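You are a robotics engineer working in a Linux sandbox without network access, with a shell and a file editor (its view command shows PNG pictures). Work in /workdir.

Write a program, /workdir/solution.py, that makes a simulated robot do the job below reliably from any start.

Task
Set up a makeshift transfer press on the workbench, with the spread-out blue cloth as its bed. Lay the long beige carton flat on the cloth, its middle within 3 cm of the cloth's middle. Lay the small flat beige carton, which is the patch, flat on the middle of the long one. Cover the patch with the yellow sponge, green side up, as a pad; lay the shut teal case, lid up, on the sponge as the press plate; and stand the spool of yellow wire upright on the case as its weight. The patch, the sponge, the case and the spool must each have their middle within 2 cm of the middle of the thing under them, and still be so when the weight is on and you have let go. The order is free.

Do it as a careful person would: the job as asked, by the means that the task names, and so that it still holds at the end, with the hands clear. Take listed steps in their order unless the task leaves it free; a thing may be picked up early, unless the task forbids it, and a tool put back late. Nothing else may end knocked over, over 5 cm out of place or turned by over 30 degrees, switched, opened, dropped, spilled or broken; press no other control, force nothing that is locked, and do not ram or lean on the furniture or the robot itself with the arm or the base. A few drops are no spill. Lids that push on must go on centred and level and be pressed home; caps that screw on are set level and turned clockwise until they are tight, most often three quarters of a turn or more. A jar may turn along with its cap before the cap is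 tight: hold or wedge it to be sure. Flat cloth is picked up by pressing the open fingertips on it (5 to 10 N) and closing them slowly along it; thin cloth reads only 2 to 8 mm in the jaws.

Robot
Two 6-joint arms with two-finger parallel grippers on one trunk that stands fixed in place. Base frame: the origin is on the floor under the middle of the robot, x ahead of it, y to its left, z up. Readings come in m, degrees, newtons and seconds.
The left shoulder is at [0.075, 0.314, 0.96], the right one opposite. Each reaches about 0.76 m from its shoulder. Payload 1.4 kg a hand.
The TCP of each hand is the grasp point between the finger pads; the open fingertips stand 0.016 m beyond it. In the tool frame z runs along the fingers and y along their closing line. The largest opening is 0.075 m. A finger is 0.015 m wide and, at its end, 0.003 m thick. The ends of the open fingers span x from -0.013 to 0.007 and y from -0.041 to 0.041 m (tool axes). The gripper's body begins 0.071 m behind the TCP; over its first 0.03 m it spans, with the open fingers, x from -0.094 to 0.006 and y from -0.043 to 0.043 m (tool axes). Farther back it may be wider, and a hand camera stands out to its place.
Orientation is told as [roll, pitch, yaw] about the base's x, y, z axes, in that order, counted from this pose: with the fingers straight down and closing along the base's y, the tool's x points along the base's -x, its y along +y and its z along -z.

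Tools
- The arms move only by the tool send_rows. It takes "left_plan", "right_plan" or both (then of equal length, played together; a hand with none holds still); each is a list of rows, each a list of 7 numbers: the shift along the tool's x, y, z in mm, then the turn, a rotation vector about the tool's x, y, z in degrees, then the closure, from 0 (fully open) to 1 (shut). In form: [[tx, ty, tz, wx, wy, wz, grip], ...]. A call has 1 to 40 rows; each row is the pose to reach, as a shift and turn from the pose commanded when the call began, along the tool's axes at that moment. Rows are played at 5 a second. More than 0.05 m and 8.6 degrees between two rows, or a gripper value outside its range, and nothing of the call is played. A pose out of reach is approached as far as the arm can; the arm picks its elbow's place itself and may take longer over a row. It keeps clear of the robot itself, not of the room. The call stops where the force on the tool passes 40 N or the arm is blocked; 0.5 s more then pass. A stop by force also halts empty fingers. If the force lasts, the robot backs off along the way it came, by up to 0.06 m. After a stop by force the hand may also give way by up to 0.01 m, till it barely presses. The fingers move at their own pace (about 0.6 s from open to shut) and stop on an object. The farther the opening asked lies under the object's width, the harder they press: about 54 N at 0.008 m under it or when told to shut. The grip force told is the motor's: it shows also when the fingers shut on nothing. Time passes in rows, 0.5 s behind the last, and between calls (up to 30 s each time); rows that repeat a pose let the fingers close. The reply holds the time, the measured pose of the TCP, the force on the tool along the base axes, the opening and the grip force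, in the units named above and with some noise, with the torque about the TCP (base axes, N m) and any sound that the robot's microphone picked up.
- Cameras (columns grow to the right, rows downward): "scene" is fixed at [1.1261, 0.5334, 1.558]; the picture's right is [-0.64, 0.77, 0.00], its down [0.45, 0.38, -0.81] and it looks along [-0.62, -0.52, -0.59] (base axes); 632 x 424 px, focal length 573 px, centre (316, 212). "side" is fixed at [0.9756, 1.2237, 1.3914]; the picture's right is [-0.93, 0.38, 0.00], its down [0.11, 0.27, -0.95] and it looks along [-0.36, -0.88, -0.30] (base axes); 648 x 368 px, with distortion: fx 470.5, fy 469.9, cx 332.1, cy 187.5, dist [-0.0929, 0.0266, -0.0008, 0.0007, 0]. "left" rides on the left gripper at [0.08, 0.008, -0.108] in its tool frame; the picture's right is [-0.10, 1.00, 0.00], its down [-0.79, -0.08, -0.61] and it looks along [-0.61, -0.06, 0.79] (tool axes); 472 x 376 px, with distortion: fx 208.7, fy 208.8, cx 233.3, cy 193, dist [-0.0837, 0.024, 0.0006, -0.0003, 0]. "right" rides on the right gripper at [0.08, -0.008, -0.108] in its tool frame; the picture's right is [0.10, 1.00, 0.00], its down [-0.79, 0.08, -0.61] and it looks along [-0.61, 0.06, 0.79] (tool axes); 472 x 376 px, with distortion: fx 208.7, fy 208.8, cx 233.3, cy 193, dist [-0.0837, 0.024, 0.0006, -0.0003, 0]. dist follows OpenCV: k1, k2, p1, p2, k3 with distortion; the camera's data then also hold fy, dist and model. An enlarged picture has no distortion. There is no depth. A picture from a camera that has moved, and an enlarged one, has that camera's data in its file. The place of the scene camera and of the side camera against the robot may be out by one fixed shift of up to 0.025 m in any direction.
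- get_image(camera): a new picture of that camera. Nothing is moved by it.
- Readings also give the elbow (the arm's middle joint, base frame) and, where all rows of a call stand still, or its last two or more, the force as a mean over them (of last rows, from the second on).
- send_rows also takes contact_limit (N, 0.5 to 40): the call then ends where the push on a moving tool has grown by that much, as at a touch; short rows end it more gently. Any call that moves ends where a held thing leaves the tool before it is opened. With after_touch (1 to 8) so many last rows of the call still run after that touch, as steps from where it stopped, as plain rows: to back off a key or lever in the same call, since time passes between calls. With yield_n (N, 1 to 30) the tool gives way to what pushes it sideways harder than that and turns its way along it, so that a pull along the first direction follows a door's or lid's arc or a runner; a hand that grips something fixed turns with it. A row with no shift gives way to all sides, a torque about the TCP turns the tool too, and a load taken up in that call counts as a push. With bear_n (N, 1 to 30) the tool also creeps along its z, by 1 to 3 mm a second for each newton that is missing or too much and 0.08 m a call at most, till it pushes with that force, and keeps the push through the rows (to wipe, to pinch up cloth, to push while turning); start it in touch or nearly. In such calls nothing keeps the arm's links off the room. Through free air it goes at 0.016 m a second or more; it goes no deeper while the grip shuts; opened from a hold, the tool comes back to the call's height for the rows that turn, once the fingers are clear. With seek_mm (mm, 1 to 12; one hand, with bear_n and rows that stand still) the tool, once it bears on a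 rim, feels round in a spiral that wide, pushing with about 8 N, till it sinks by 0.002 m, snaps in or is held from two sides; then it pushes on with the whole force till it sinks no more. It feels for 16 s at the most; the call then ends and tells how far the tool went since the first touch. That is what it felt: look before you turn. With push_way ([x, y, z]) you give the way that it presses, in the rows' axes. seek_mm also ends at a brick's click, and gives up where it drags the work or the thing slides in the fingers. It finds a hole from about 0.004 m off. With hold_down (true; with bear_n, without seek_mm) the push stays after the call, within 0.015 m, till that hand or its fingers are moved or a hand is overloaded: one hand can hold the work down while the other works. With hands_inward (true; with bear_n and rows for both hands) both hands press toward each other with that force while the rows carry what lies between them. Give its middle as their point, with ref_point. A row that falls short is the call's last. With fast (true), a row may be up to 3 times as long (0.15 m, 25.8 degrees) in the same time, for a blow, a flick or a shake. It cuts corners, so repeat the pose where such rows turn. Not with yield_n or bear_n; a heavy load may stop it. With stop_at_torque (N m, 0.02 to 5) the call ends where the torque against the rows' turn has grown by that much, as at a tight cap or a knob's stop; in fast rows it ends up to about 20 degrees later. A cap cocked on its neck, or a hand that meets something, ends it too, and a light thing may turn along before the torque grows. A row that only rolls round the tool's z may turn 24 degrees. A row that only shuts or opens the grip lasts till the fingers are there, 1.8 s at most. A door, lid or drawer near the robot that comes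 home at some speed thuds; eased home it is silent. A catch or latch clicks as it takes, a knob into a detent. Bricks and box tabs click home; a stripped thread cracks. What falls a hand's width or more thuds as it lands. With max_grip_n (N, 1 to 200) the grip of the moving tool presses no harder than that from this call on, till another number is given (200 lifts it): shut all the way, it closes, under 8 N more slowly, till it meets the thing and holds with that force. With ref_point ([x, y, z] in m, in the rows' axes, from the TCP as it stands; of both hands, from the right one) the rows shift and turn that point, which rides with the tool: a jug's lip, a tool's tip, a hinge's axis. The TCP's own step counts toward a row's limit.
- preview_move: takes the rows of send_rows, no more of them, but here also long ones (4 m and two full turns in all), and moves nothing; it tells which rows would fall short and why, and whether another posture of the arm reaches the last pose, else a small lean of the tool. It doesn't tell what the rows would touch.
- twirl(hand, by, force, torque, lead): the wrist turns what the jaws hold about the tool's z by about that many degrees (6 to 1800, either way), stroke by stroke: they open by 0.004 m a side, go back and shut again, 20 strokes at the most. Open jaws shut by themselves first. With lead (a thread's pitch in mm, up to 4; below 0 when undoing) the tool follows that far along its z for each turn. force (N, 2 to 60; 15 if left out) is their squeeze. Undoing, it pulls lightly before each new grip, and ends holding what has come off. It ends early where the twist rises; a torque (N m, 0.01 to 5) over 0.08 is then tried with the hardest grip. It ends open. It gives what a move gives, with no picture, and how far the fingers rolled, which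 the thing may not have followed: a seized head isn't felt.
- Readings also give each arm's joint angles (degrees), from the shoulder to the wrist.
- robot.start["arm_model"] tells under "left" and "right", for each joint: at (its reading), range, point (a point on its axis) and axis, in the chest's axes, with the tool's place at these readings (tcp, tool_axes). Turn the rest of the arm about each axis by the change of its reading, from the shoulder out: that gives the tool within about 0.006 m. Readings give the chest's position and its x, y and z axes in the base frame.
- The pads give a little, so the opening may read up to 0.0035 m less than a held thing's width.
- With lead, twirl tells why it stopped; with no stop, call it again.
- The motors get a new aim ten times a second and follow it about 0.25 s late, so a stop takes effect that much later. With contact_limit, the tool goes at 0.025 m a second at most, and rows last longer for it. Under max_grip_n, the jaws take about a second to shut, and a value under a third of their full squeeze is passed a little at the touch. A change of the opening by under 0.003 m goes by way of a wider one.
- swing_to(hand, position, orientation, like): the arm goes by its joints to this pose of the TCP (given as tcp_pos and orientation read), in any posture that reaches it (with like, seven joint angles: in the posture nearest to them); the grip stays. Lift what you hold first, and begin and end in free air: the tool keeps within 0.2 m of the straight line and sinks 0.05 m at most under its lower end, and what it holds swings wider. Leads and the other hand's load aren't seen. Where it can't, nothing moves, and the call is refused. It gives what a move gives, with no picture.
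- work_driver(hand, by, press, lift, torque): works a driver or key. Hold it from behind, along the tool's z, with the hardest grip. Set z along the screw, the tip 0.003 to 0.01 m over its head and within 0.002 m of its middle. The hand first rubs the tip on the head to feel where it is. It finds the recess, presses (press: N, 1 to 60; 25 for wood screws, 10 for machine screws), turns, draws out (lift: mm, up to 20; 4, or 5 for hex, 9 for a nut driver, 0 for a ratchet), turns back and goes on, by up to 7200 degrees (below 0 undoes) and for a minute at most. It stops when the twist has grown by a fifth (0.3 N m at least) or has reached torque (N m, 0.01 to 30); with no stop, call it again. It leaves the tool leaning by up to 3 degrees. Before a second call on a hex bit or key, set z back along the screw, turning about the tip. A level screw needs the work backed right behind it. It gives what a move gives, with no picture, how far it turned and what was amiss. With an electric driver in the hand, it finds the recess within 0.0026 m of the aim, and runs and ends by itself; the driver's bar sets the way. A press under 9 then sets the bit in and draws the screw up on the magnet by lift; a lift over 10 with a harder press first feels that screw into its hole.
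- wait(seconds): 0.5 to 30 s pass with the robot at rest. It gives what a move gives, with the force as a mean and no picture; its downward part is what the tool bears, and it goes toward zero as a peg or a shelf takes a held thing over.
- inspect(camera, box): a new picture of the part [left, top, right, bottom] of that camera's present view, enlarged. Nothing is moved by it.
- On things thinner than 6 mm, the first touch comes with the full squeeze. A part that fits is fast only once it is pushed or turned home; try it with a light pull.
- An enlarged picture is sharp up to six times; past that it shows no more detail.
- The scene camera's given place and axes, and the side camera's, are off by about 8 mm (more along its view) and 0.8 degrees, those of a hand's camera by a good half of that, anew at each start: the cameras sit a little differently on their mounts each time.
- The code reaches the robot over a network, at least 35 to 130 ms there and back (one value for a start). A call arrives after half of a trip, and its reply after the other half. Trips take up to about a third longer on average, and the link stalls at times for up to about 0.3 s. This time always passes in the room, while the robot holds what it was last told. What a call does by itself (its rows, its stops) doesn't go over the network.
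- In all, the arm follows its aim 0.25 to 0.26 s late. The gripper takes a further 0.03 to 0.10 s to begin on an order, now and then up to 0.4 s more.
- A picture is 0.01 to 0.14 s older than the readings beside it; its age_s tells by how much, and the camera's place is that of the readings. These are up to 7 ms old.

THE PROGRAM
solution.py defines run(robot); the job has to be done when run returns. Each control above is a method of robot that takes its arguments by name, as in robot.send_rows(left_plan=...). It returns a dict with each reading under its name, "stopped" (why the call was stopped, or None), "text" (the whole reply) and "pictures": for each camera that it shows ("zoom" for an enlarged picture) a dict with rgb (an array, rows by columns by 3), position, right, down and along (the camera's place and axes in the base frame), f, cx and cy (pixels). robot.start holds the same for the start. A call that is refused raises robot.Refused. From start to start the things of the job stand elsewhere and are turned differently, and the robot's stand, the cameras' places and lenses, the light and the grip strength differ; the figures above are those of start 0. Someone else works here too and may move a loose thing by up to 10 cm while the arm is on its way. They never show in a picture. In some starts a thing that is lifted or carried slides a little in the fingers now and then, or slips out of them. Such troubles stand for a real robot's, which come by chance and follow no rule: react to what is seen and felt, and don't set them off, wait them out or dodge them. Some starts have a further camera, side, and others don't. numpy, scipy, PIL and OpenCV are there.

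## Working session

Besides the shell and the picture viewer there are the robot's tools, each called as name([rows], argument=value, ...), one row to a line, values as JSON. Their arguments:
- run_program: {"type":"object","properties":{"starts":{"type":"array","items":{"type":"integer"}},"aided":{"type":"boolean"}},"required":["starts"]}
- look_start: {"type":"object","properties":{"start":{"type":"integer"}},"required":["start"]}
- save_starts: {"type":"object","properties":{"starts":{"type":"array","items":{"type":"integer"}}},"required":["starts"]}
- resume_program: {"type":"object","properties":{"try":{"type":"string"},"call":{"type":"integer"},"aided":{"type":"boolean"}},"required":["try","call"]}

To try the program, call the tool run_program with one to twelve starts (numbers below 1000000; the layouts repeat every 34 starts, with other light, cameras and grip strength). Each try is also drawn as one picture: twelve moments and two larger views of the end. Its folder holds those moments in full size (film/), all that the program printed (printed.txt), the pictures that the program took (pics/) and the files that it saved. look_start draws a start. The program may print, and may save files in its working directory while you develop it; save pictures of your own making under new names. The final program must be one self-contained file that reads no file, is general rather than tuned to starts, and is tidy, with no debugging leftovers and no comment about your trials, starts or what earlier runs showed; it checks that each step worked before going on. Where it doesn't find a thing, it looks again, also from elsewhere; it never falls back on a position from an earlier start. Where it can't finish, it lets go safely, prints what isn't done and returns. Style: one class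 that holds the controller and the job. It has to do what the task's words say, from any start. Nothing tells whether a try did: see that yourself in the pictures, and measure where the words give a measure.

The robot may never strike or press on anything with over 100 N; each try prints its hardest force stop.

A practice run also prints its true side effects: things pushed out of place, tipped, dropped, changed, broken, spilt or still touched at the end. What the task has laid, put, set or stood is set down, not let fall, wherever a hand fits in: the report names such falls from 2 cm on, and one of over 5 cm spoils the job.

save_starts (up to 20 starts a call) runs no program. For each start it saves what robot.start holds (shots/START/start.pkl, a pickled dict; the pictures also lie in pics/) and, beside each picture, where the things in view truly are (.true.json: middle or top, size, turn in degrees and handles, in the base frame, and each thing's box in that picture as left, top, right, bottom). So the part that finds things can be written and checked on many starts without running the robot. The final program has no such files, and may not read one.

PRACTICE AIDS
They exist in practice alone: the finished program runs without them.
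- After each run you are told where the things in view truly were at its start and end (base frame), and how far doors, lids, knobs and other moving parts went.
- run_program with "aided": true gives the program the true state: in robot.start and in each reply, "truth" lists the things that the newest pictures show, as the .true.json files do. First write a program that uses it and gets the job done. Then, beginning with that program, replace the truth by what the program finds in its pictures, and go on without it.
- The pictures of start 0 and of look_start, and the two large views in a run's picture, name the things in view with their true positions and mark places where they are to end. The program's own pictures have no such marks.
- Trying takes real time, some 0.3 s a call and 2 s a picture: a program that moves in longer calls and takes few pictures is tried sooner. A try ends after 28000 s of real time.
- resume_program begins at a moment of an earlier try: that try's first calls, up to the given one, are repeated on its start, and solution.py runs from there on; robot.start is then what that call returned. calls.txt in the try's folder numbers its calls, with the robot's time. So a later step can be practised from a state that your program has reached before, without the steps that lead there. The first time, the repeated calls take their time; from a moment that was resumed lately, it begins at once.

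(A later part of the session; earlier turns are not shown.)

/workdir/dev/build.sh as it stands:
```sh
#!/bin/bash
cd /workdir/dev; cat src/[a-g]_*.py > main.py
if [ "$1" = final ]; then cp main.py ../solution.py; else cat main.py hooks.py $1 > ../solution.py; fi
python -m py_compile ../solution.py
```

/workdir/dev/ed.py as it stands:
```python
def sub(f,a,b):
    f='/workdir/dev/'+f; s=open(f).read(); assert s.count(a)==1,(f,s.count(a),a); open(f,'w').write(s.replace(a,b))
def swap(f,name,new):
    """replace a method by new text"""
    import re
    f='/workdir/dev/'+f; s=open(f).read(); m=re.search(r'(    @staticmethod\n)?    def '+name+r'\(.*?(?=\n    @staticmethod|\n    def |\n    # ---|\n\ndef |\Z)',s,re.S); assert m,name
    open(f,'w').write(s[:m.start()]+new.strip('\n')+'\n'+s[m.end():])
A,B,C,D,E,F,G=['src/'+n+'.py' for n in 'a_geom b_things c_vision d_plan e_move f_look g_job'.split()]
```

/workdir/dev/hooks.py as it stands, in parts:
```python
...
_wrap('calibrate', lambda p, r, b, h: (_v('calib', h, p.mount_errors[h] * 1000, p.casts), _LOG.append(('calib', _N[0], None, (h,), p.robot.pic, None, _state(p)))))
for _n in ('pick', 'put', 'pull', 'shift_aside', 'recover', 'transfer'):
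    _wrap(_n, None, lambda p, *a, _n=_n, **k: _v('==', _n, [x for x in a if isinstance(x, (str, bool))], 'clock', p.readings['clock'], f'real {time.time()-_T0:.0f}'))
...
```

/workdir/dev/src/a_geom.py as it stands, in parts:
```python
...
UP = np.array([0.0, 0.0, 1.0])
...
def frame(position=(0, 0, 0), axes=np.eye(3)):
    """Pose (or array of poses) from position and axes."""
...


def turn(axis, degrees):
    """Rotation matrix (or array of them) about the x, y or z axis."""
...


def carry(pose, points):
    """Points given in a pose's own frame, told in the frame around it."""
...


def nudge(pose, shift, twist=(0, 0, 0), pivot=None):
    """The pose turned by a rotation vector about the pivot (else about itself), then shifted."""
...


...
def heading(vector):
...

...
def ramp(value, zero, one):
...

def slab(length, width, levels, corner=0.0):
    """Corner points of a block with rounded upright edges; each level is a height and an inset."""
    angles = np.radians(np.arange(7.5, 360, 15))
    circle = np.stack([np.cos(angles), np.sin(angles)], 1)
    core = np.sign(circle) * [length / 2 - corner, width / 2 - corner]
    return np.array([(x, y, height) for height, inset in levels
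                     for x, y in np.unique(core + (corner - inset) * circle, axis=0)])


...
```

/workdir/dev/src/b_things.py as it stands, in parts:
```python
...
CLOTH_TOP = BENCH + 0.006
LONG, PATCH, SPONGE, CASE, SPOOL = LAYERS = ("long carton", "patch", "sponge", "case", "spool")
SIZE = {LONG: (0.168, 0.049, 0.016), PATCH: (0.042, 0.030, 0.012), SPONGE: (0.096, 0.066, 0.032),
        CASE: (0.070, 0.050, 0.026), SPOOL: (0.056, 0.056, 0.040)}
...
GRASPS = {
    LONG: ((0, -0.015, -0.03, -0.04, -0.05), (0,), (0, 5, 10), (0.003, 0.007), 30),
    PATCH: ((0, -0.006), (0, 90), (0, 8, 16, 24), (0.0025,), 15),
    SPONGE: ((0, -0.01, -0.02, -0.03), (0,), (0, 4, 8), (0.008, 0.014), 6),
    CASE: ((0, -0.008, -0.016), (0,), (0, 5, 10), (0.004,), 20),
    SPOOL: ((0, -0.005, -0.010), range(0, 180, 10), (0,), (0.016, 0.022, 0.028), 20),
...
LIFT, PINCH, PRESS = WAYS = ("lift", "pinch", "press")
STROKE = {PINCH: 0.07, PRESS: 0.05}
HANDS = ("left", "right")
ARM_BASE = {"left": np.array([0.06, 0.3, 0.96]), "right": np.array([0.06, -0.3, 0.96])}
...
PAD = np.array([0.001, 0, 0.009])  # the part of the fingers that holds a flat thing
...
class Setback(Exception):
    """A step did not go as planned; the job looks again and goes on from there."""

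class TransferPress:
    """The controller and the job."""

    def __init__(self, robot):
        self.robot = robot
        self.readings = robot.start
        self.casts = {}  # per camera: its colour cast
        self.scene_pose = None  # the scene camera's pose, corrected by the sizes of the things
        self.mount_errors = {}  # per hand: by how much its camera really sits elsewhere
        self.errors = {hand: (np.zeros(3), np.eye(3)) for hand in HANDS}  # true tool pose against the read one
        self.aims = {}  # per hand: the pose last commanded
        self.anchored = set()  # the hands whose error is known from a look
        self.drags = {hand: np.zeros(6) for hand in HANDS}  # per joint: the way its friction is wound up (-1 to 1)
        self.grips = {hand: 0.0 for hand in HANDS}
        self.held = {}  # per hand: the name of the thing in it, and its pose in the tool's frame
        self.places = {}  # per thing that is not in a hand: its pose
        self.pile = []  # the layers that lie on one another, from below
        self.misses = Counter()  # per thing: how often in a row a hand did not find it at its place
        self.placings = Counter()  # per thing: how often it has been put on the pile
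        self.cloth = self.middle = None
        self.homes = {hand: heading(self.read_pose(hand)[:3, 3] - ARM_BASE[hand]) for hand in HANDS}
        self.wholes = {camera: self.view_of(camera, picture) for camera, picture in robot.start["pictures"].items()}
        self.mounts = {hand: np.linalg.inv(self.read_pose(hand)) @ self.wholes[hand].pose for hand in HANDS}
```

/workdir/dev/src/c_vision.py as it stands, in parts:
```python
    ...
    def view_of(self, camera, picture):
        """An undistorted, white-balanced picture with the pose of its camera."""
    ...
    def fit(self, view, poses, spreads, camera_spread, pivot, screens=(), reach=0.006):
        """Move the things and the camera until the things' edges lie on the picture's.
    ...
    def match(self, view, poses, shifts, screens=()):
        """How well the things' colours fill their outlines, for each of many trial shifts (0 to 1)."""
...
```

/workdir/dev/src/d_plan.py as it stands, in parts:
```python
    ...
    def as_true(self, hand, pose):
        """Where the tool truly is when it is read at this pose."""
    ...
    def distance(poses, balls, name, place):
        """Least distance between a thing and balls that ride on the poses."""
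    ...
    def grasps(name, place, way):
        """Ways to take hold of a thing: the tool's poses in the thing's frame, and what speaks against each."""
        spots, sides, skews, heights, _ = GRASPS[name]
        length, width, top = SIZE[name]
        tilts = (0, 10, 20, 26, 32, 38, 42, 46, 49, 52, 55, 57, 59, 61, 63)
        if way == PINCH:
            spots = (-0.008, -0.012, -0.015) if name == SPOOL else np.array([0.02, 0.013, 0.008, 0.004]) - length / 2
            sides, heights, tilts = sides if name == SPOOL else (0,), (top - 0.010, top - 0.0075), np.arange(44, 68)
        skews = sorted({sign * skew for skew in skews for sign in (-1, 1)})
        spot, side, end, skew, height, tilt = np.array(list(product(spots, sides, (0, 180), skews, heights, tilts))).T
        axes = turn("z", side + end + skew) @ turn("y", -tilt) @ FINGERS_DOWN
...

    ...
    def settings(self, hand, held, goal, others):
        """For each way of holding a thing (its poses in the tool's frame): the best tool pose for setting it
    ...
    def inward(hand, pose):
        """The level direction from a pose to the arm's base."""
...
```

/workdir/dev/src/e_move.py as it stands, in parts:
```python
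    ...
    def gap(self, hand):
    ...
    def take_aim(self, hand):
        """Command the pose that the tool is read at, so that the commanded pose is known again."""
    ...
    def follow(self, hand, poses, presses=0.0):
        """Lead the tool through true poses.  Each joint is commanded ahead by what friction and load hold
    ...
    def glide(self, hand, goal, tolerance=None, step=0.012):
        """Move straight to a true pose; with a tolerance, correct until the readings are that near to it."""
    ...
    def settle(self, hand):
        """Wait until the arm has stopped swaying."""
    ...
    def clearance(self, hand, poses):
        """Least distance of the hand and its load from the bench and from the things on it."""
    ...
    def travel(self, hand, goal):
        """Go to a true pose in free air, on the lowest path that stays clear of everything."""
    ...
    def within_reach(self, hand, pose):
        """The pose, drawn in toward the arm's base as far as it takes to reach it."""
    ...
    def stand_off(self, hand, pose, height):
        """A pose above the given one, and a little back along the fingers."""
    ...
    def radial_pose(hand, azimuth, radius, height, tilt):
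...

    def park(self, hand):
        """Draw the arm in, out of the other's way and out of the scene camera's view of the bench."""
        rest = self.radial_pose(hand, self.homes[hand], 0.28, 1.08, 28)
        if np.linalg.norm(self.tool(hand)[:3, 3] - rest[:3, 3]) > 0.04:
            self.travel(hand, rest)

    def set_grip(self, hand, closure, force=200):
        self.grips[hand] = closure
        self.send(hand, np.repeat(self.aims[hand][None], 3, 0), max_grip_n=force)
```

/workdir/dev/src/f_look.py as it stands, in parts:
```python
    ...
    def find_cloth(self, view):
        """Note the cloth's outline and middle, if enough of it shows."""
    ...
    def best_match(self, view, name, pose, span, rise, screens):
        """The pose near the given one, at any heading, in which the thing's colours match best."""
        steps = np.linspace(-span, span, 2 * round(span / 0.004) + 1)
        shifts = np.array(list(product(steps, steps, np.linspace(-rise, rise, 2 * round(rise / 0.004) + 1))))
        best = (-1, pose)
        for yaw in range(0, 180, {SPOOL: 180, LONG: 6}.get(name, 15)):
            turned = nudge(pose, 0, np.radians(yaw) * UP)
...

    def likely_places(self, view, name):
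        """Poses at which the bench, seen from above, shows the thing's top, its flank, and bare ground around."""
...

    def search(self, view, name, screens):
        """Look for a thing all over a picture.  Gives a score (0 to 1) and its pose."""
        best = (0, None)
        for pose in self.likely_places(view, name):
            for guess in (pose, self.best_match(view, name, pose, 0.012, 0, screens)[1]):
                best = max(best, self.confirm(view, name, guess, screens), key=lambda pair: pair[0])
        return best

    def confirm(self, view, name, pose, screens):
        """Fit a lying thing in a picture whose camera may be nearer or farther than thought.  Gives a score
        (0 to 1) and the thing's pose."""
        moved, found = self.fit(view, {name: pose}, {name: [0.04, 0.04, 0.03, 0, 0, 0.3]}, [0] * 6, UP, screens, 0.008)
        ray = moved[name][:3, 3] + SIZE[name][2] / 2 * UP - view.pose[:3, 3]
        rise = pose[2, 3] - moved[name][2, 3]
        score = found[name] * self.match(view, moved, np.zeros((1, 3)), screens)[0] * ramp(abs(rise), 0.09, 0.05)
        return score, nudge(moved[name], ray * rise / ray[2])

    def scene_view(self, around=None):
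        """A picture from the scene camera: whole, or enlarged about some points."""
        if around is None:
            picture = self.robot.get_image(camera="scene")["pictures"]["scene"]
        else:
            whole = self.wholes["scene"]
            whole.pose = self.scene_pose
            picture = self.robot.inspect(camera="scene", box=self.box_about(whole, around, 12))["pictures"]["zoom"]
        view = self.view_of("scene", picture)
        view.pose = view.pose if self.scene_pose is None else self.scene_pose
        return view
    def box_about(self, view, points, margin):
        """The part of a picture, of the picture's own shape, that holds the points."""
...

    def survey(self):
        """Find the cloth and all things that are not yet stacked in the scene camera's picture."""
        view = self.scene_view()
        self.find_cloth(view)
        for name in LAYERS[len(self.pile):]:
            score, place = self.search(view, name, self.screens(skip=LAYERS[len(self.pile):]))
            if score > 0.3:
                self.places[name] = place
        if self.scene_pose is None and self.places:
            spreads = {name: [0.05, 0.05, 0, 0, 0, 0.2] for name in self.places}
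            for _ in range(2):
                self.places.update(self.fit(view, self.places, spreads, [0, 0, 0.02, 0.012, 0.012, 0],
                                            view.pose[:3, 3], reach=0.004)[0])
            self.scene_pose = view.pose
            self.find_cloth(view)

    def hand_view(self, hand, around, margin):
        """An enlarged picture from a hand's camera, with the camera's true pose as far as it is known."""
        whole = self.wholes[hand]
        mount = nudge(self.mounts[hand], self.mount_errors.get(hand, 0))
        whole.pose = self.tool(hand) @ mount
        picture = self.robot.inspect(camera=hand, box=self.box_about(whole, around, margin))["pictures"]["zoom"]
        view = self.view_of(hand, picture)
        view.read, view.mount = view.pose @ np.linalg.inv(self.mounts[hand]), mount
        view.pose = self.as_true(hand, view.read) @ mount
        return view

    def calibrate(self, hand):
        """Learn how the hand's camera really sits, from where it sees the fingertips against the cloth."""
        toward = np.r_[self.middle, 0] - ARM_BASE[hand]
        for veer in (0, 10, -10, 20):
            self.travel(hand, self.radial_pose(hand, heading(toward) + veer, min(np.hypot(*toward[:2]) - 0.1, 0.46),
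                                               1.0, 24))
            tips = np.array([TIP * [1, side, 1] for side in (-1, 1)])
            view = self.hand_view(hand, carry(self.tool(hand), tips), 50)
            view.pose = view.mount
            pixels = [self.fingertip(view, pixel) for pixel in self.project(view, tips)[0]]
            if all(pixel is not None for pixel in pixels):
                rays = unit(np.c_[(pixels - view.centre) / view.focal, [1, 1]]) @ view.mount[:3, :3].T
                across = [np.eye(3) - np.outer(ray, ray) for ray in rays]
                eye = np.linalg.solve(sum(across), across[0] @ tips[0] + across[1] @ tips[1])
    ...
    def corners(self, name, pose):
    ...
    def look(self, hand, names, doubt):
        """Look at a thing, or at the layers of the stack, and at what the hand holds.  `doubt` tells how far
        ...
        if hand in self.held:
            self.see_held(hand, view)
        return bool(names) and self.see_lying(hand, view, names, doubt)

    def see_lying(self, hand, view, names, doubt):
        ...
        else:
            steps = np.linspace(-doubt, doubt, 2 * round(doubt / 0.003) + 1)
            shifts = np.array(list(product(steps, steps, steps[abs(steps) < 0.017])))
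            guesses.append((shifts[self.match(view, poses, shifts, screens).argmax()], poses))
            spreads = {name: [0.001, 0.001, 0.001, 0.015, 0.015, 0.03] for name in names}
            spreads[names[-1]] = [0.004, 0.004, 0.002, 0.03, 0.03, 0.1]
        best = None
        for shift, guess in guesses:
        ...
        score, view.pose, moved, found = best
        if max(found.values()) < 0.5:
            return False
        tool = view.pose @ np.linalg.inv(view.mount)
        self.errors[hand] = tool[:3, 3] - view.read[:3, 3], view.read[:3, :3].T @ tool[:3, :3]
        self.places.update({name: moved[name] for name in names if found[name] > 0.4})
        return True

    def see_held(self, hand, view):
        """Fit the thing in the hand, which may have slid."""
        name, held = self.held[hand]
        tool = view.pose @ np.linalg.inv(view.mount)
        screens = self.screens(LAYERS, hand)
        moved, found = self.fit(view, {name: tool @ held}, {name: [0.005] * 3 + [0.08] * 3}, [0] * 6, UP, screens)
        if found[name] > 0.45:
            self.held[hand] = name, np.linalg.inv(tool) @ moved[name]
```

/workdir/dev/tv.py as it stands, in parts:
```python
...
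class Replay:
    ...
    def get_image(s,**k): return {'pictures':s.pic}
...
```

```bash
cd /workdir/dev; cat > /tmp/p2.py <<'E'
import sys; sys.path.insert(0,'/workdir/dev')
from ed import *
sub(D,'''            sides, heights, tilts = sides if name == SPOOL else (0,), (top - 0.010, top - 0.0075), np.arange(44, 68)
''','''            sides, skews = (sides, skews) if name == SPOOL else ((0,), (0, 5, 10, 15))
            heights, tilts = (top - 0.010, top - 0.0075), np.arange(44, 68)
''')
sub(A,'''def slab(''','''def lattice(*spans, step=0.004):
    """All shifts within so much along x, y and z."""
    return np.array(list(product(*(np.linspace(-span, span, 2 * round(span / step) + 1) for span in spans))))


def slab(''')
sub(F,'''        steps = np.linspace(-span, span, 2 * round(span / 0.004) + 1)
        shifts = np.array(list(product(steps, steps, np.linspace(-rise, rise, 2 * round(rise / 0.004) + 1))))
        best = (-1, pose)
''','''        shifts, best = lattice(span, span, rise), (-1, pose)
''')
swap(F,'search','''
    def search(self, view, name, screens):
        """Look for a thing all over a picture, and on the pile if it comes next.  Gives what might be it:
        scores (0 to 1) and poses."""
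        guesses = []
        for pose in self.likely_places(view, name):
            guesses += [pose, self.best_match(view, name, pose, 0.012, 0, screens)[1]]
        if self.pile and name == LAYERS[len(self.pile)]:
            guesses.append(self.best_match(view, name, frame(self.goal_of(name)), 0.032, 0, screens)[1])
        return [self.confirm(view, name, guess, screens) for guess in guesses]

    def locate(self, view, names, hand=None):
        """Note where a picture shows these loose things.  No two of them can be at the same place."""
        screens, finds = self.screens(set(LAYERS) - set(self.pile), hand), []
        for name in names:
            options = [self.confirm(view, name, self.places[name], screens)] if name in self.places else []
            if not options or options[0][0] < 0.6:
                options += self.search(view, name, screens)
            finds += [(score, name, place) for score, place in options if score > 0.38]
        settled = {name: place for name, place in self.places.items() if name not in names and name not in self.pile}
        for _, name, place in sorted(finds, key=lambda find: -find[0]):
            apart = all(np.linalg.norm(place[:2, 3] - pose[:2, 3]) > 0.03 for pose in settled.values())
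            if name not in settled and name not in self.pile and apart:
                self.places[name] = settled[name] = place
                if place[2, 3] > CLOTH_TOP + 0.008:
                    self.pile.append(name)
''')
swap(F,'survey','''
    def survey(self):
        """Look over the bench with the scene camera: the cloth, the pile, and the loose things."""
        view = self.scene_view()
        self.find_cloth(view)
        self.check_pile(view)
        self.locate(view, [name for name in LAYERS if name not in self.pile and self.misses[name] < 2])
        if self.scene_pose is None:
            spreads = {name: [0.05, 0.05, 0, 0, 0, 0.2] for name in self.places}
            for _ in range(2):
                self.places.update(self.fit(view, self.places, spreads, [0, 0, 0.02, 0.012, 0.012, 0],
                                            view.pose[:3, 3], reach=0.004)[0])
            self.scene_pose = view.pose
            self.find_cloth(view)

    def check_pile(self, whole):
        """Measure the pile in an enlarged scene picture.  Top layers that are not there are struck from it."""
        while self.pile:
            poses, shifts = {name: self.places[name] for name in self.pile}, lattice(0.12, 0.12, 0)
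            shift = shifts[self.match(whole, poses, shifts).argmax()]
            poses = {name: nudge(pose, shift) for name, pose in poses.items()}
            view = self.scene_view(np.vstack([self.corners(name, pose) for name, pose in poses.items()]))
            moved, found = self.fit(view, poses, self.pile_spreads(self.pile), [0.01, 0.01, 0, 0, 0, 0.03],
                                    poses[LONG][:3, 3])
            if found[self.pile[-1]] > 0.45:
                self.places.update({name: self.scene_pose @ np.linalg.inv(view.pose) @ moved[name] for name in moved})
                return
            del self.places[self.pile.pop()]

    @staticmethod
    def pile_spreads(names):
        """How far the layers of a pile may lie from where they were last seen."""
        spreads = {name: [0.0015, 0.0015, 0.001, 0.015, 0.015, 0.03] for name in names}
        return spreads | {names[-1]: [0.004, 0.004, 0.002, 0.03, 0.03, 0.1]}

    def look_around(self):
        """Look for what is missing from elsewhere: with the hands' cameras, and past the moved arms."""
        for hand, veer in product(HANDS, (0, -35, 35, -70)):
            missing = [name for name in LAYERS if name not in self.places]
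            if not missing and self.cloth is not None:
                break
            self.park(*set(HANDS) - {hand})
            azimuth = veer if hand == "left" else -veer
            self.travel(hand, self.radial_pose(hand, azimuth, 0.38, 1.09, 12))
            self.find_cloth(self.scene_view())
            self.locate(self.hand_view(hand), missing, hand)
            self.locate(self.scene_view(), [name for name in missing
                                            if name not in self.places and self.misses[name] < 2])
''')
swap(F,'hand_view','''
    def hand_view(self, hand, around=None, margin=0):
        """A picture from a hand's camera, whole or enlarged about some points, with the camera's true pose as
        far as it is known."""
        self.settle(hand)
        whole = self.wholes[hand]
        mount = nudge(self.mounts[hand], self.mount_errors.get(hand, 0))
        whole.pose = self.tool(hand) @ mount
        if around is None:
            picture = self.robot.get_image(camera=hand)["pictures"][hand]
        else:
            picture = self.robot.inspect(camera=hand, box=self.box_about(whole, around, margin))["pictures"]["zoom"]
        view = self.view_of(hand, picture)
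        view.read, view.mount = view.pose @ np.linalg.inv(self.mounts[hand]), mount
        view.pose = self.as_true(hand, view.read) @ mount
        return view
''')
sub(F,'''            steps = np.linspace(-doubt, doubt, 2 * round(doubt / 0.003) + 1)
            shifts = np.array(list(product(steps, steps, steps[abs(steps) < 0.017])))
''','''            shifts = lattice(doubt, doubt, min(doubt, 0.016), step=0.003)
''')
sub(F,'''            spreads = {name: [0.001, 0.001, 0.001, 0.015, 0.015, 0.03] for name in names}
            spreads[names[-1]] = [0.004, 0.004, 0.002, 0.03, 0.03, 0.1]
''','''            spreads = self.pile_spreads(names)
''')
sub(F,'''        if max(found.values()) < 0.5:
            return False
''','''        if max(found.values()) < 0.5 or found[names[-1]] < 0.35:
            return False
''')
sub(F,'''        self.places.update({name: moved[name] for name in names if found[name] > 0.4})
        return True
''','''        self.places.update({name: moved[name] for name in names if found[name] > 0.35})
        self.anchored.add(hand)
        return True
''')
swap(F,'see_held','''
    def see_held(self, hand, view):
        """Fit the thing in the hand, which may have slid or swung between the fingers."""
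        name, held = self.held[hand]
        tool, screens = view.pose @ np.linalg.inv(view.mount), self.screens(LAYERS, hand)
        shifts = lattice(0.016, 0, 0.016) @ tool[:3, :3].T
        swung = [nudge(tool @ held, 0, np.radians(angle) * tool[:3, 1], carry(tool, PAD[None])[0])
                 for angle in range(-24, 25, 6)]
        scores = np.array([self.match(view, {name: pose}, shifts, screens) for pose in swung])
        angle, shift = np.unravel_index(scores.argmax(), scores.shape)
        best = 0.45
        for guess, bonus in ((tool @ held, 0.05), (nudge(swung[angle], shifts[shift]), 0)):
            moved, found = self.fit(view, {name: guess}, {name: [0.005] * 3 + [0.08] * 3}, [0] * 6, UP, screens)
            if found[name] + bonus > best:
                best, self.held[hand] = found[name] + bonus, (name, np.linalg.inv(tool) @ moved[name])
''')
swap(E,'park','''
    def park(self, hand):
        """Draw the arm in, out of the other's way and out of the scene camera's view of the bench."""
        rest = self.radial_pose(hand, self.homes[hand], 0.28, 1.08, 28)
        if np.linalg.norm(self.tool(hand)[:3, 3] - rest[:3, 3]) > 0.04:
            self.travel(hand, rest)

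    def rise(self, hand, height):
        """Move straight up, as far as the arm's reach allows."""
        self.glide(hand, self.within_reach(hand, nudge(self.tool(hand), height * UP)))
''')
open('/workdir/dev/'+G,'w').write('''    # ------------------------------------------------------------------ handling things

    def goal_of(self, name):
        """Where the middle of the next layer's underside belongs: over the patch, which bears the load, and
        over the layer under it."""
        below = LAYERS[:LAYERS.index(name)]
        if not below:
            return np.r_[self.middle, CLOTH_TOP]
        middle = (self.places[below[:2][-1]][:2, 3] + self.places[below[-1]][:2, 3]) / 2
        return np.r_[middle, self.places[below[-1]][2, 3] + SIZE[below[-1]][2]]

    def free_spot(self, hand):
        """A place on the cloth, clear of the pile and of other things, where the hand can set its load down."""
        name, held = self.held[hand]
        ball = np.array([[0, 0, 0, np.hypot(*SIZE[name][:2]) / 2]])
        spots = np.r_[self.middle, CLOTH_TOP] + lattice(0.18, 0.18, 0, step=0.02)
        inside = np.array([cv2.pointPolygonTest(self.cloth, tuple(spot[:2]), True) for spot in spots])
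        gaps = np.min([np.linalg.norm(spots[:, :2] - self.middle, axis=1) - 0.06 - ball[0, 3],
                       *(self.distance(frame(spots), ball, *entry) for entry in self.places.items())], 0)
        costs = 4 * ramp(gaps, 0.05, 0) + 2 * ramp(inside, 0.05, 0.02) + np.where(gaps < 0, 10, 0)
        costs += [self.settings(hand, held[None], spot, self.places)[1][0] if depth > 0.02 else np.inf
                  for spot, depth in zip(spots, inside)]
        return spots[costs.argmin()]

    def approach(self, name, goal, hand, way):
        """Bring the hand over a thing, looking again on the way down.  Gives the pose for taking hold of it."""
        if hand not in self.mount_errors:
            self.calibrate(hand)
        group = list(self.pile) if name in self.pile else [name]
        for stage in range(3):
            plan = self.plan(name, goal, [hand], [way], self.tool(hand) if stage else None)
            if plan is None or plan.blockers:
                raise Setback(f"the {name} lies otherwise than thought")
            if stage == 0:
                self.travel(hand, self.stand_off(hand, plan.pose, 0.08))
                doubt = 0.028 if hand in self.anchored else 0.056
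            elif stage == 1:
                above = self.places[name][2, 3] + SIZE[name][2] + 0.03 - plan.pose[2, 3]
                self.glide(hand, self.stand_off(hand, plan.pose, above), 0.004)
                doubt = 0.012
            else:
                self.misses[name] = 0
                return plan.pose
            if not self.look(hand, group, doubt):
                self.misses[name] += 1
                self.anchored.discard(hand)
                if name not in self.pile:
                    del self.places[name]
                raise Setback(f"the {name} is not where it was")

    def seize(self, hand, name, pose):
        """Go down to a thing and close the fingers on it."""
        self.glide(hand, pose, 0.0025, step=0.006)
        self.set_grip(hand, 1.0, GRASPS[name][4])
        if self.gap(hand) < 0.02:
            raise Setback(f"the fingers missed the {name}")

    def pick(self, name, goal, hand):
        self.seize(hand, name, self.approach(name, goal, hand, LIFT))
        held = np.linalg.inv(self.tool(hand)) @ self.places.pop(name)
        held[1, 3] = 0
        self.held[hand] = name, held
        if name in self.pile:
            self.pile.remove(name)
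        self.rise(hand, 0.04)

    def draw_nearer(self, name, hand, way):
        """Slide a thing toward the arm's base."""
        if way == PRESS:
            self.set_grip(hand, 1.0, 10)
        pose = self.approach(name, None, hand, way)
        stroke = STROKE[way] * self.inward(hand, self.places[name])
        if way == PINCH:
            self.seize(hand, name, pose)
            self.glide(hand, nudge(self.tool(hand), stroke), step=0.008)
            self.set_grip(hand, 0.0)
        else:
            self.glide(hand, self.within_reach(hand, nudge(pose, 0.004 * UP)), 0.0025, step=0.006)
            shares = np.clip(np.arange(-4, 19) / 14, 0, 1)
            self.follow(hand, nudge(pose, shares[:, None] * stroke), 2.2 * np.interp(np.arange(23), (0, 4, 18, 22), (0, 1, 1, 0)))
        self.places[name] = nudge(self.places[name], stroke)
        self.rise(hand, 0.05)
        self.set_grip(hand, 0.0)

    def put(self, hand, stacking):
        """Set the held thing down, on the pile or else aside on the cloth, and look at how it lies."""
        name = self.held[hand][0]
        under = list(self.pile) if stacking else []
        goal = None if stacking else self.free_spot(hand)
        for height, doubt in ((0.04, 0.028), (0.012, 0.009), (-0.002, 0)):
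            goal = self.goal_of(name) if stacking else goal
            poses, cost = self.settings(hand, self.held[hand][1][None], goal, self.places)
            if stacking and np.isinf(cost[0]):
                raise Setback(f"the {name} cannot be set on the pile as it is held")
            pose = self.within_reach(hand, nudge(poses[0], height * UP))
            if height == 0.04:
                self.travel(hand, pose)
            else:
                self.glide(hand, pose, 0.003, step=0.006)
            if doubt and not self.look(hand, under, doubt) and under and height == 0.04:
                self.anchored.discard(hand)
                raise Setback("the pile is not as it was")
        place = self.tool(hand) @ self.held.pop(hand)[1]
        self.places[name] = frame([*place[:2, 3], goal[2]], turn("z", heading(place[:3, 0])))
        if stacking:
            self.pile.append(name)
            self.placings[name] += 1
        self.set_grip(hand, 0.0)
        self.glide(hand, self.stand_off(hand, self.tool(hand), 0.06))
        self.look(hand, under + [name], 0.009)

    def move(self, name, stacking, waiting=()):
        """Put a thing on the pile, or aside; or first do what has to be done for that."""
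        goal = self.goal_of(name) if stacking else None
        plan = self.plan(name, goal)
        if plan is None:
            raise Impasse(f"the {name} is out of reach")
        blockers = [other for other in plan.blockers if other not in waiting]
        if blockers:
            self.move(blockers[0], False, (*waiting, name))
        elif plan.way == LIFT:
            self.pick(name, goal, plan.hand)
            self.put(plan.hand, stacking)
        else:
            self.draw_nearer(name, plan.hand, plan.way)

    # ------------------------------------------------------------------ the job

    def sound_layers(self):
        """How many layers of the pile, from below, lie flat and centred.  The top one is held to a closer
        measure, as long as trying again may help."""
        middle = self.middle
        for count, name in enumerate(self.pile):
            place = self.places[name]
            spare = 0.010 if name == self.pile[-1] and self.placings[name] < 3 else 0.003
            if np.linalg.norm(place[:2, 3] - middle) > (0.03 if name == LONG else 0.02) - spare or place[2, 2] < 0.99:
                return count
            middle = place[:2, 3]
        return len(self.pile)

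    def advance(self):
        """Look at how things stand and do the next step.  Tells whether the press is complete."""
        for hand in HANDS:
            self.park(hand)
        self.survey()
        if self.cloth is None or len(self.places) < len(LAYERS):
            self.look_around()
        if self.cloth is None:
            raise Impasse("the cloth was not found")
        sound = self.sound_layers()
        if sound == len(LAYERS):
            return True
        name = LAYERS[sound]
        if name not in self.places:
            raise Impasse(f"the {name} was not found")
        bed = np.array([[0, 0, 0, 0.09 if name == LONG else 0]])
        on_bed = [other for other, place in self.places.items() if other != name and other not in self.pile
                  and self.distance(frame(self.goal_of(LONG)), bed, other, place) < 0]
        if len(self.pile) > sound + 1:
            self.move(self.pile[-1], False)
        elif on_bed:
            self.move(on_bed[0], False)
        else:
            self.move(name, True)
        return False

    def free_hands(self):
        """Set down what is still held, open the fingers and lift the hands off the work."""
        for hand in HANDS:
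            if hand in self.held and self.gap(hand) < 0.02:
                del self.held[hand]
            if hand in self.held:
                self.rise(hand, 0.02)
                self.put(hand, False)
            elif self.grips[hand]:
                self.set_grip(hand, 0.0)
            if self.clearance(hand, self.tool(hand)) < 0.02:
                self.rise(hand, 0.06)

    def wake(self):
        """Tilt the hands forward, so that their cameras see the bench."""
        for hand in HANDS:
            self.take_aim(hand)
            start = self.tool(hand)[:3, 3]
            radius = np.linalg.norm(start[:2] - ARM_BASE[hand][:2])
            self.glide(hand, self.radial_pose(hand, self.homes[hand], radius, max(start[2], 1.02), 30), step=0.025)

    def work(self):
        self.wake()
        trouble = "it took too many tries"
        for _ in range(30):
            try:
                self.free_hands()
                if self.advance():
                    print("The press is set up.")
                    return
            except (Setback, self.robot.Refused) as setback:
                print(f"Looking again: {setback}")
            except Impasse as impasse:
                trouble = impasse
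                break
        print(f"Not done, since {trouble}. Still to be laid: {', '.join(LAYERS[self.sound_layers():])}.")


def run(robot):
    TransferPress(robot).work()
''')
sub(B,'''class TransferPress:''','''class Impasse(Exception):
    """The job cannot be finished."""


class TransferPress:''')
sub('hooks.py',"('pick', 'put', 'pull', 'shift_aside', 'recover', 'transfer')","('pick', 'put', 'draw_nearer', 'look_around', 'move')")
E
python /tmp/p2.py && ./build.sh && python tp.py 22 5; python t5.py | awk '/!/'
```

```text
22 |long PRESS l t62 o65 s20  l t52 o50 s1 [case] |patc l t46 o0 s66  |spon r t42 o0 s30  |case l t49 o0 s130  |spoo r t52 o0 s20   0.2
 5 |long PINCH l t56 o80 s0  l t49 o50 s13  |patc l t46 o0 s38  |spon r t38 o0 s109  |case l t49 o0 s125  |spoo r t57 o0 s10   0.1
 4 long 0.82/0.14  patc 0.34/0.28! spon 0.73/0.00  case 0.89/0.00  spoo 0.87/0.13   1.5s
17 long 0.39/0.23! patc 0.44/0.26  spon 0.68/0.02  case 0.97/0.00  spoo 0.80/0.13   1.6s
```

run_program(starts=[1,5,4], aided=true)

```text
start 1: the program ran to its end; ended at 949 s after 475 calls; force stops 0; side effects: none; picture: runs/015_start1/film.png
truly, at the start (base frame, m): test leads carton middle [0.741, 0.067, 0.908], turned 90.0 degrees; microfibre cloth middle [0.474, -0.069, 0.903], its own corners [[0.654, -0.224, 0.903], [0.627, 0.099, 0.904], [0.305, 0.079, 0.903], [0.331, -0.243, 0.905]], 100% lying open; bits carton middle [0.556, 0.14, 0.906], turned -70.0 degrees; sponge middle [0.481, -0.404, 0.916]; teal bit case middle [0.445, 0.155, 0.908], turned 90.0 degrees; small yellow wire spool middle [0.73, -0.289, 0.92], turned -61.0 degrees; bit case lid middle [0.445, 0.155, 0.921], turned 90.0 degrees; right steel bench drawer middle [0.721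, 0.016, 0.778], slid to 0.0 (shut 0.0, open 0.415)
truly, at the end (base frame, m): test leads carton middle [0.473, -0.069, 0.913], turned 49.0 degrees; microfibre cloth middle [0.473, -0.068, 0.903], its own corners [[0.652, -0.222, 0.903], [0.618, 0.1, 0.904], [0.304, 0.081, 0.903], [0.329, -0.235, 0.905]], 100% lying open; bits carton middle [0.472, -0.069, 0.927], turned -131.0 degrees; sponge middle [0.486, -0.072, 0.949]; teal bit case middle [0.445, 0.155, 0.908], turned 90.0 degrees; small yellow wire spool middle [0.73, -0.289, 0.92], turned -61.0 degrees; bit case lid middle [0.445, 0.155, 0.921], turned 90.0 degrees; right steel bench drawer middle [0.721, 0.016, 0.778], slid to 0.0 (shut 0.0, open 0.415)
truly, parts that move: right steel bench drawer slides from 0 (shut) to 415 (open) mm: 0 at the start, 0 to 0 on the way, 0 at the end
Looking again: the patch cannot be set on the pile as it is held
Looking again: the patch cannot be set on the pile as it is held
Looking again: the pile is not as it was
Looking again: the patch is not where it was
Looking again: the patch is not where it was
Looking again: the patch is not where it was
Looking again: the fingers missed the patch
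Looking again: the patch is not where it was
Looking again: the fingers missed the patch
Looking again: the fingers missed the patch
Looking again: the fingers missed the patch
Looking again: the fingers missed the patch
Looking again: the fingers missed the patch
Looking again: the fingers missed the patch
Looking again: the fingers missed the patch
Looking again: the fingers missed the patch
Looking again: the fingers missed the patch
Looking again: the fingers missed the patch
Looking again: the fingers missed the patch
Looking again: the fingers missed the patch
Looking again: the fingers missed the patch
Looking again: the fingers missed the patch
Looking again: the fingers missed the patch
Looking again: the fingers missed the patch
Looking again: the fingers missed the patch
Looking again: the fingers missed the patch
Looking again: the fingers missed the patch
Looking again: the fingers missed the patch
Not done, since it took too many tries. Still to be laid: patch, sponge, case, spool.

start 5: the program ran to its end; ended at 1662 s after 1026 calls; force stops 1, the hardest at 40 N; side effects: case d2 goods on the floor; case d2 goods was dropped, not set down; test leads carton was let fall 89 cm into its place; picture: runs/015_start5/film.png
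truly, at the start (base frame, m): test leads carton middle [0.83, 0.187, 0.908], turned 90.0 degrees; microfibre cloth middle [0.574, -0.069, 0.903], its own corners [[0.754, -0.224, 0.903], [0.727, 0.099, 0.904], [0.405, 0.079, 0.903], [0.431, -0.243, 0.905]], 100% lying open; bits carton middle [0.646, 0.122, 0.906], turned -90.0 degrees; sponge middle [0.559, -0.344, 0.916]; teal bit case middle [0.572, 0.155, 0.908], turned 90.0 degrees; small yellow wire spool middle [0.75, -0.33, 0.92], turned 97.0 degrees; bit case lid middle [0.572, 0.155, 0.921], turned 90.0 degrees
truly, at the end (base frame, m): test leads carton middle [0.314, -0.179, 0.008], turned -104.0 degrees; microfibre cloth middle [0.574, -0.069, 0.903], its own corners [[0.754, -0.224, 0.903], [0.727, 0.099, 0.904], [0.405, 0.079, 0.903], [0.431, -0.243, 0.905]], 100% lying open; bits carton middle [0.646, 0.122, 0.906], turned -90.0 degrees; sponge middle [0.559, -0.344, 0.916]; teal bit case middle [0.572, 0.155, 0.908], turned 90.0 degrees; small yellow wire spool middle [0.75, -0.33, 0.92], turned 97.0 degrees; bit case lid middle [0.572, 0.155, 0.921], turned 90.0 degrees
truly, parts that move: right steel bench drawer slides from 0 (shut) to 415 (open) mm: 0 at the start, 0 to 0 on the way, 0 at the end
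t hand): the arm was blocked (forearm on something outside); the commanded pose is now the measured one
Looking again: stopped in row 24 (right hand): the arm was blocked (forearm on something outside); the commanded pose is now the measured one
Looking again: stopped in row 24 (right hand): the arm was blocked (forearm on something outside); the commanded pose is now the measured one
Looking again: stopped in row 24 (right hand): the arm was blocked (forearm on something outside); the commanded pose is now the measured one
Looking again: stopped in row 24 (right hand): the arm was blocked (forearm on something outside); the commanded pose is now the measured one
Looking again: stopped in row 24 (right hand): the arm was blocked (forearm on something outside); the commanded pose is now the measured one
Looking again: stopped in row 24 (right hand): the arm was blocked (forearm on something outside); the commanded pose is now the measured one
Looking again: stopped in row 13 (left hand): the force on the tool passed its limit at 40 N (the readings are from after the stop); the commanded pose is now the measured one
Looking again: stopped in row 24 (right hand): the arm was blocked (forearm on something outside); the commanded pose is now the measured one
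Looking again: stopped in row 24 (right hand): the arm was blocked (forearm on something outside); the commanded pose is now the measured one
Looking again: stopped in row 24 (right hand): the arm was blocked (hand on something outside); the commanded pose is now the measured one
Looking again: stopped in row 24 (right hand): the arm was blocked (forearm on something outside); the commanded pose is now the measured one
Looking again: stopped in row 24 (right hand): the arm was blocked (hand on something outside); the commanded pose is now the measured one
Looking again: stopped in row 24 (right hand): the arm was blocked (forearm on something outside); the commanded pose is now the measured one
Looking again: stopped in row 24 (right hand): the arm was blocked (forearm on something outside); the commanded pose is now the measured one
Looking again: stopped in row 24 (right hand): the arm was blocked (forearm on something outside); the commanded pose is now the measured one
Looking again: stopped in row 24 (right hand): the arm was blocked (hand on something outside); the commanded pose is now the measured one
Not done, since it took too many tries. Still to be laid: long carton, patch, sponge, case, spool.

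start 4: the program ran to its end; ended at 390 s after 223 calls; force stops 0; side effects: spool d0 tipped; case e3 tipped; sponge tipped; picture: runs/015_start4/film.png
truly, at the start (base frame, m): test leads carton middle [0.609, 0.317, 0.908], turned 135.0 degrees; microfibre cloth middle [0.526, -0.067, 0.903], its own corners [[0.762, -0.049, 0.903], [0.515, 0.16, 0.904], [0.301, -0.082, 0.903], [0.547, -0.291, 0.905]], 100% lying open; bits carton middle [0.443, 0.201, 0.906], turned -168.0 degrees; sponge middle [0.676, -0.315, 0.916]; teal bit case middle [0.349, 0.073, 0.908], turned 135.0 degrees; small yellow wire spool middle [0.806, -0.133, 0.92], turned 143.0 degrees; bit case lid middle [0.349, 0.073, 0.921], turned 135.0 degrees; right steel bench drawer middle [0.64, 0.167, 0.778], slid to 0.0 (shut 0.0, open 0.415); pliers middle [0.771, 0.295, 0.908], turned 165.0 degrees
truly, at the end (base frame, m): test leads carton middle [0.53, -0.074, 0.913], turned 48.0 degrees; microfibre cloth middle [0.526, -0.067, 0.903], its own corners [[0.761, -0.05, 0.903], [0.515, 0.16, 0.904], [0.301, -0.082, 0.903], [0.547, -0.29, 0.905]], 100% lying open; bits carton middle [0.527, -0.074, 0.927], turned 140.0 degrees; sponge middle [0.493, 0.022, 0.947]; teal bit case middle [0.478, 0.038, 0.923], turned -75.0 degrees; small yellow wire spool middle [0.386, 0.086, 0.92], turned -96.0 degrees; bit case lid middle [0.478, 0.038, 0.91], turned -75.0 degrees
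truly, parts that move: right steel bench drawer slides from 0 (shut) to 415 (open) mm: 0 at the start, 0 to 0 on the way, 0 at the end; parts scale tare button slides from 0 (shut) to 2 (open) mm: -0 at the start, -0 to -0 on the way, -0 at the end
Looking again: stopped in row 13 (left hand): the held thing left the tool; the commanded pose is now the measured one
Not done, since the sponge was not found. Still to be laid: sponge, case, spool.
```

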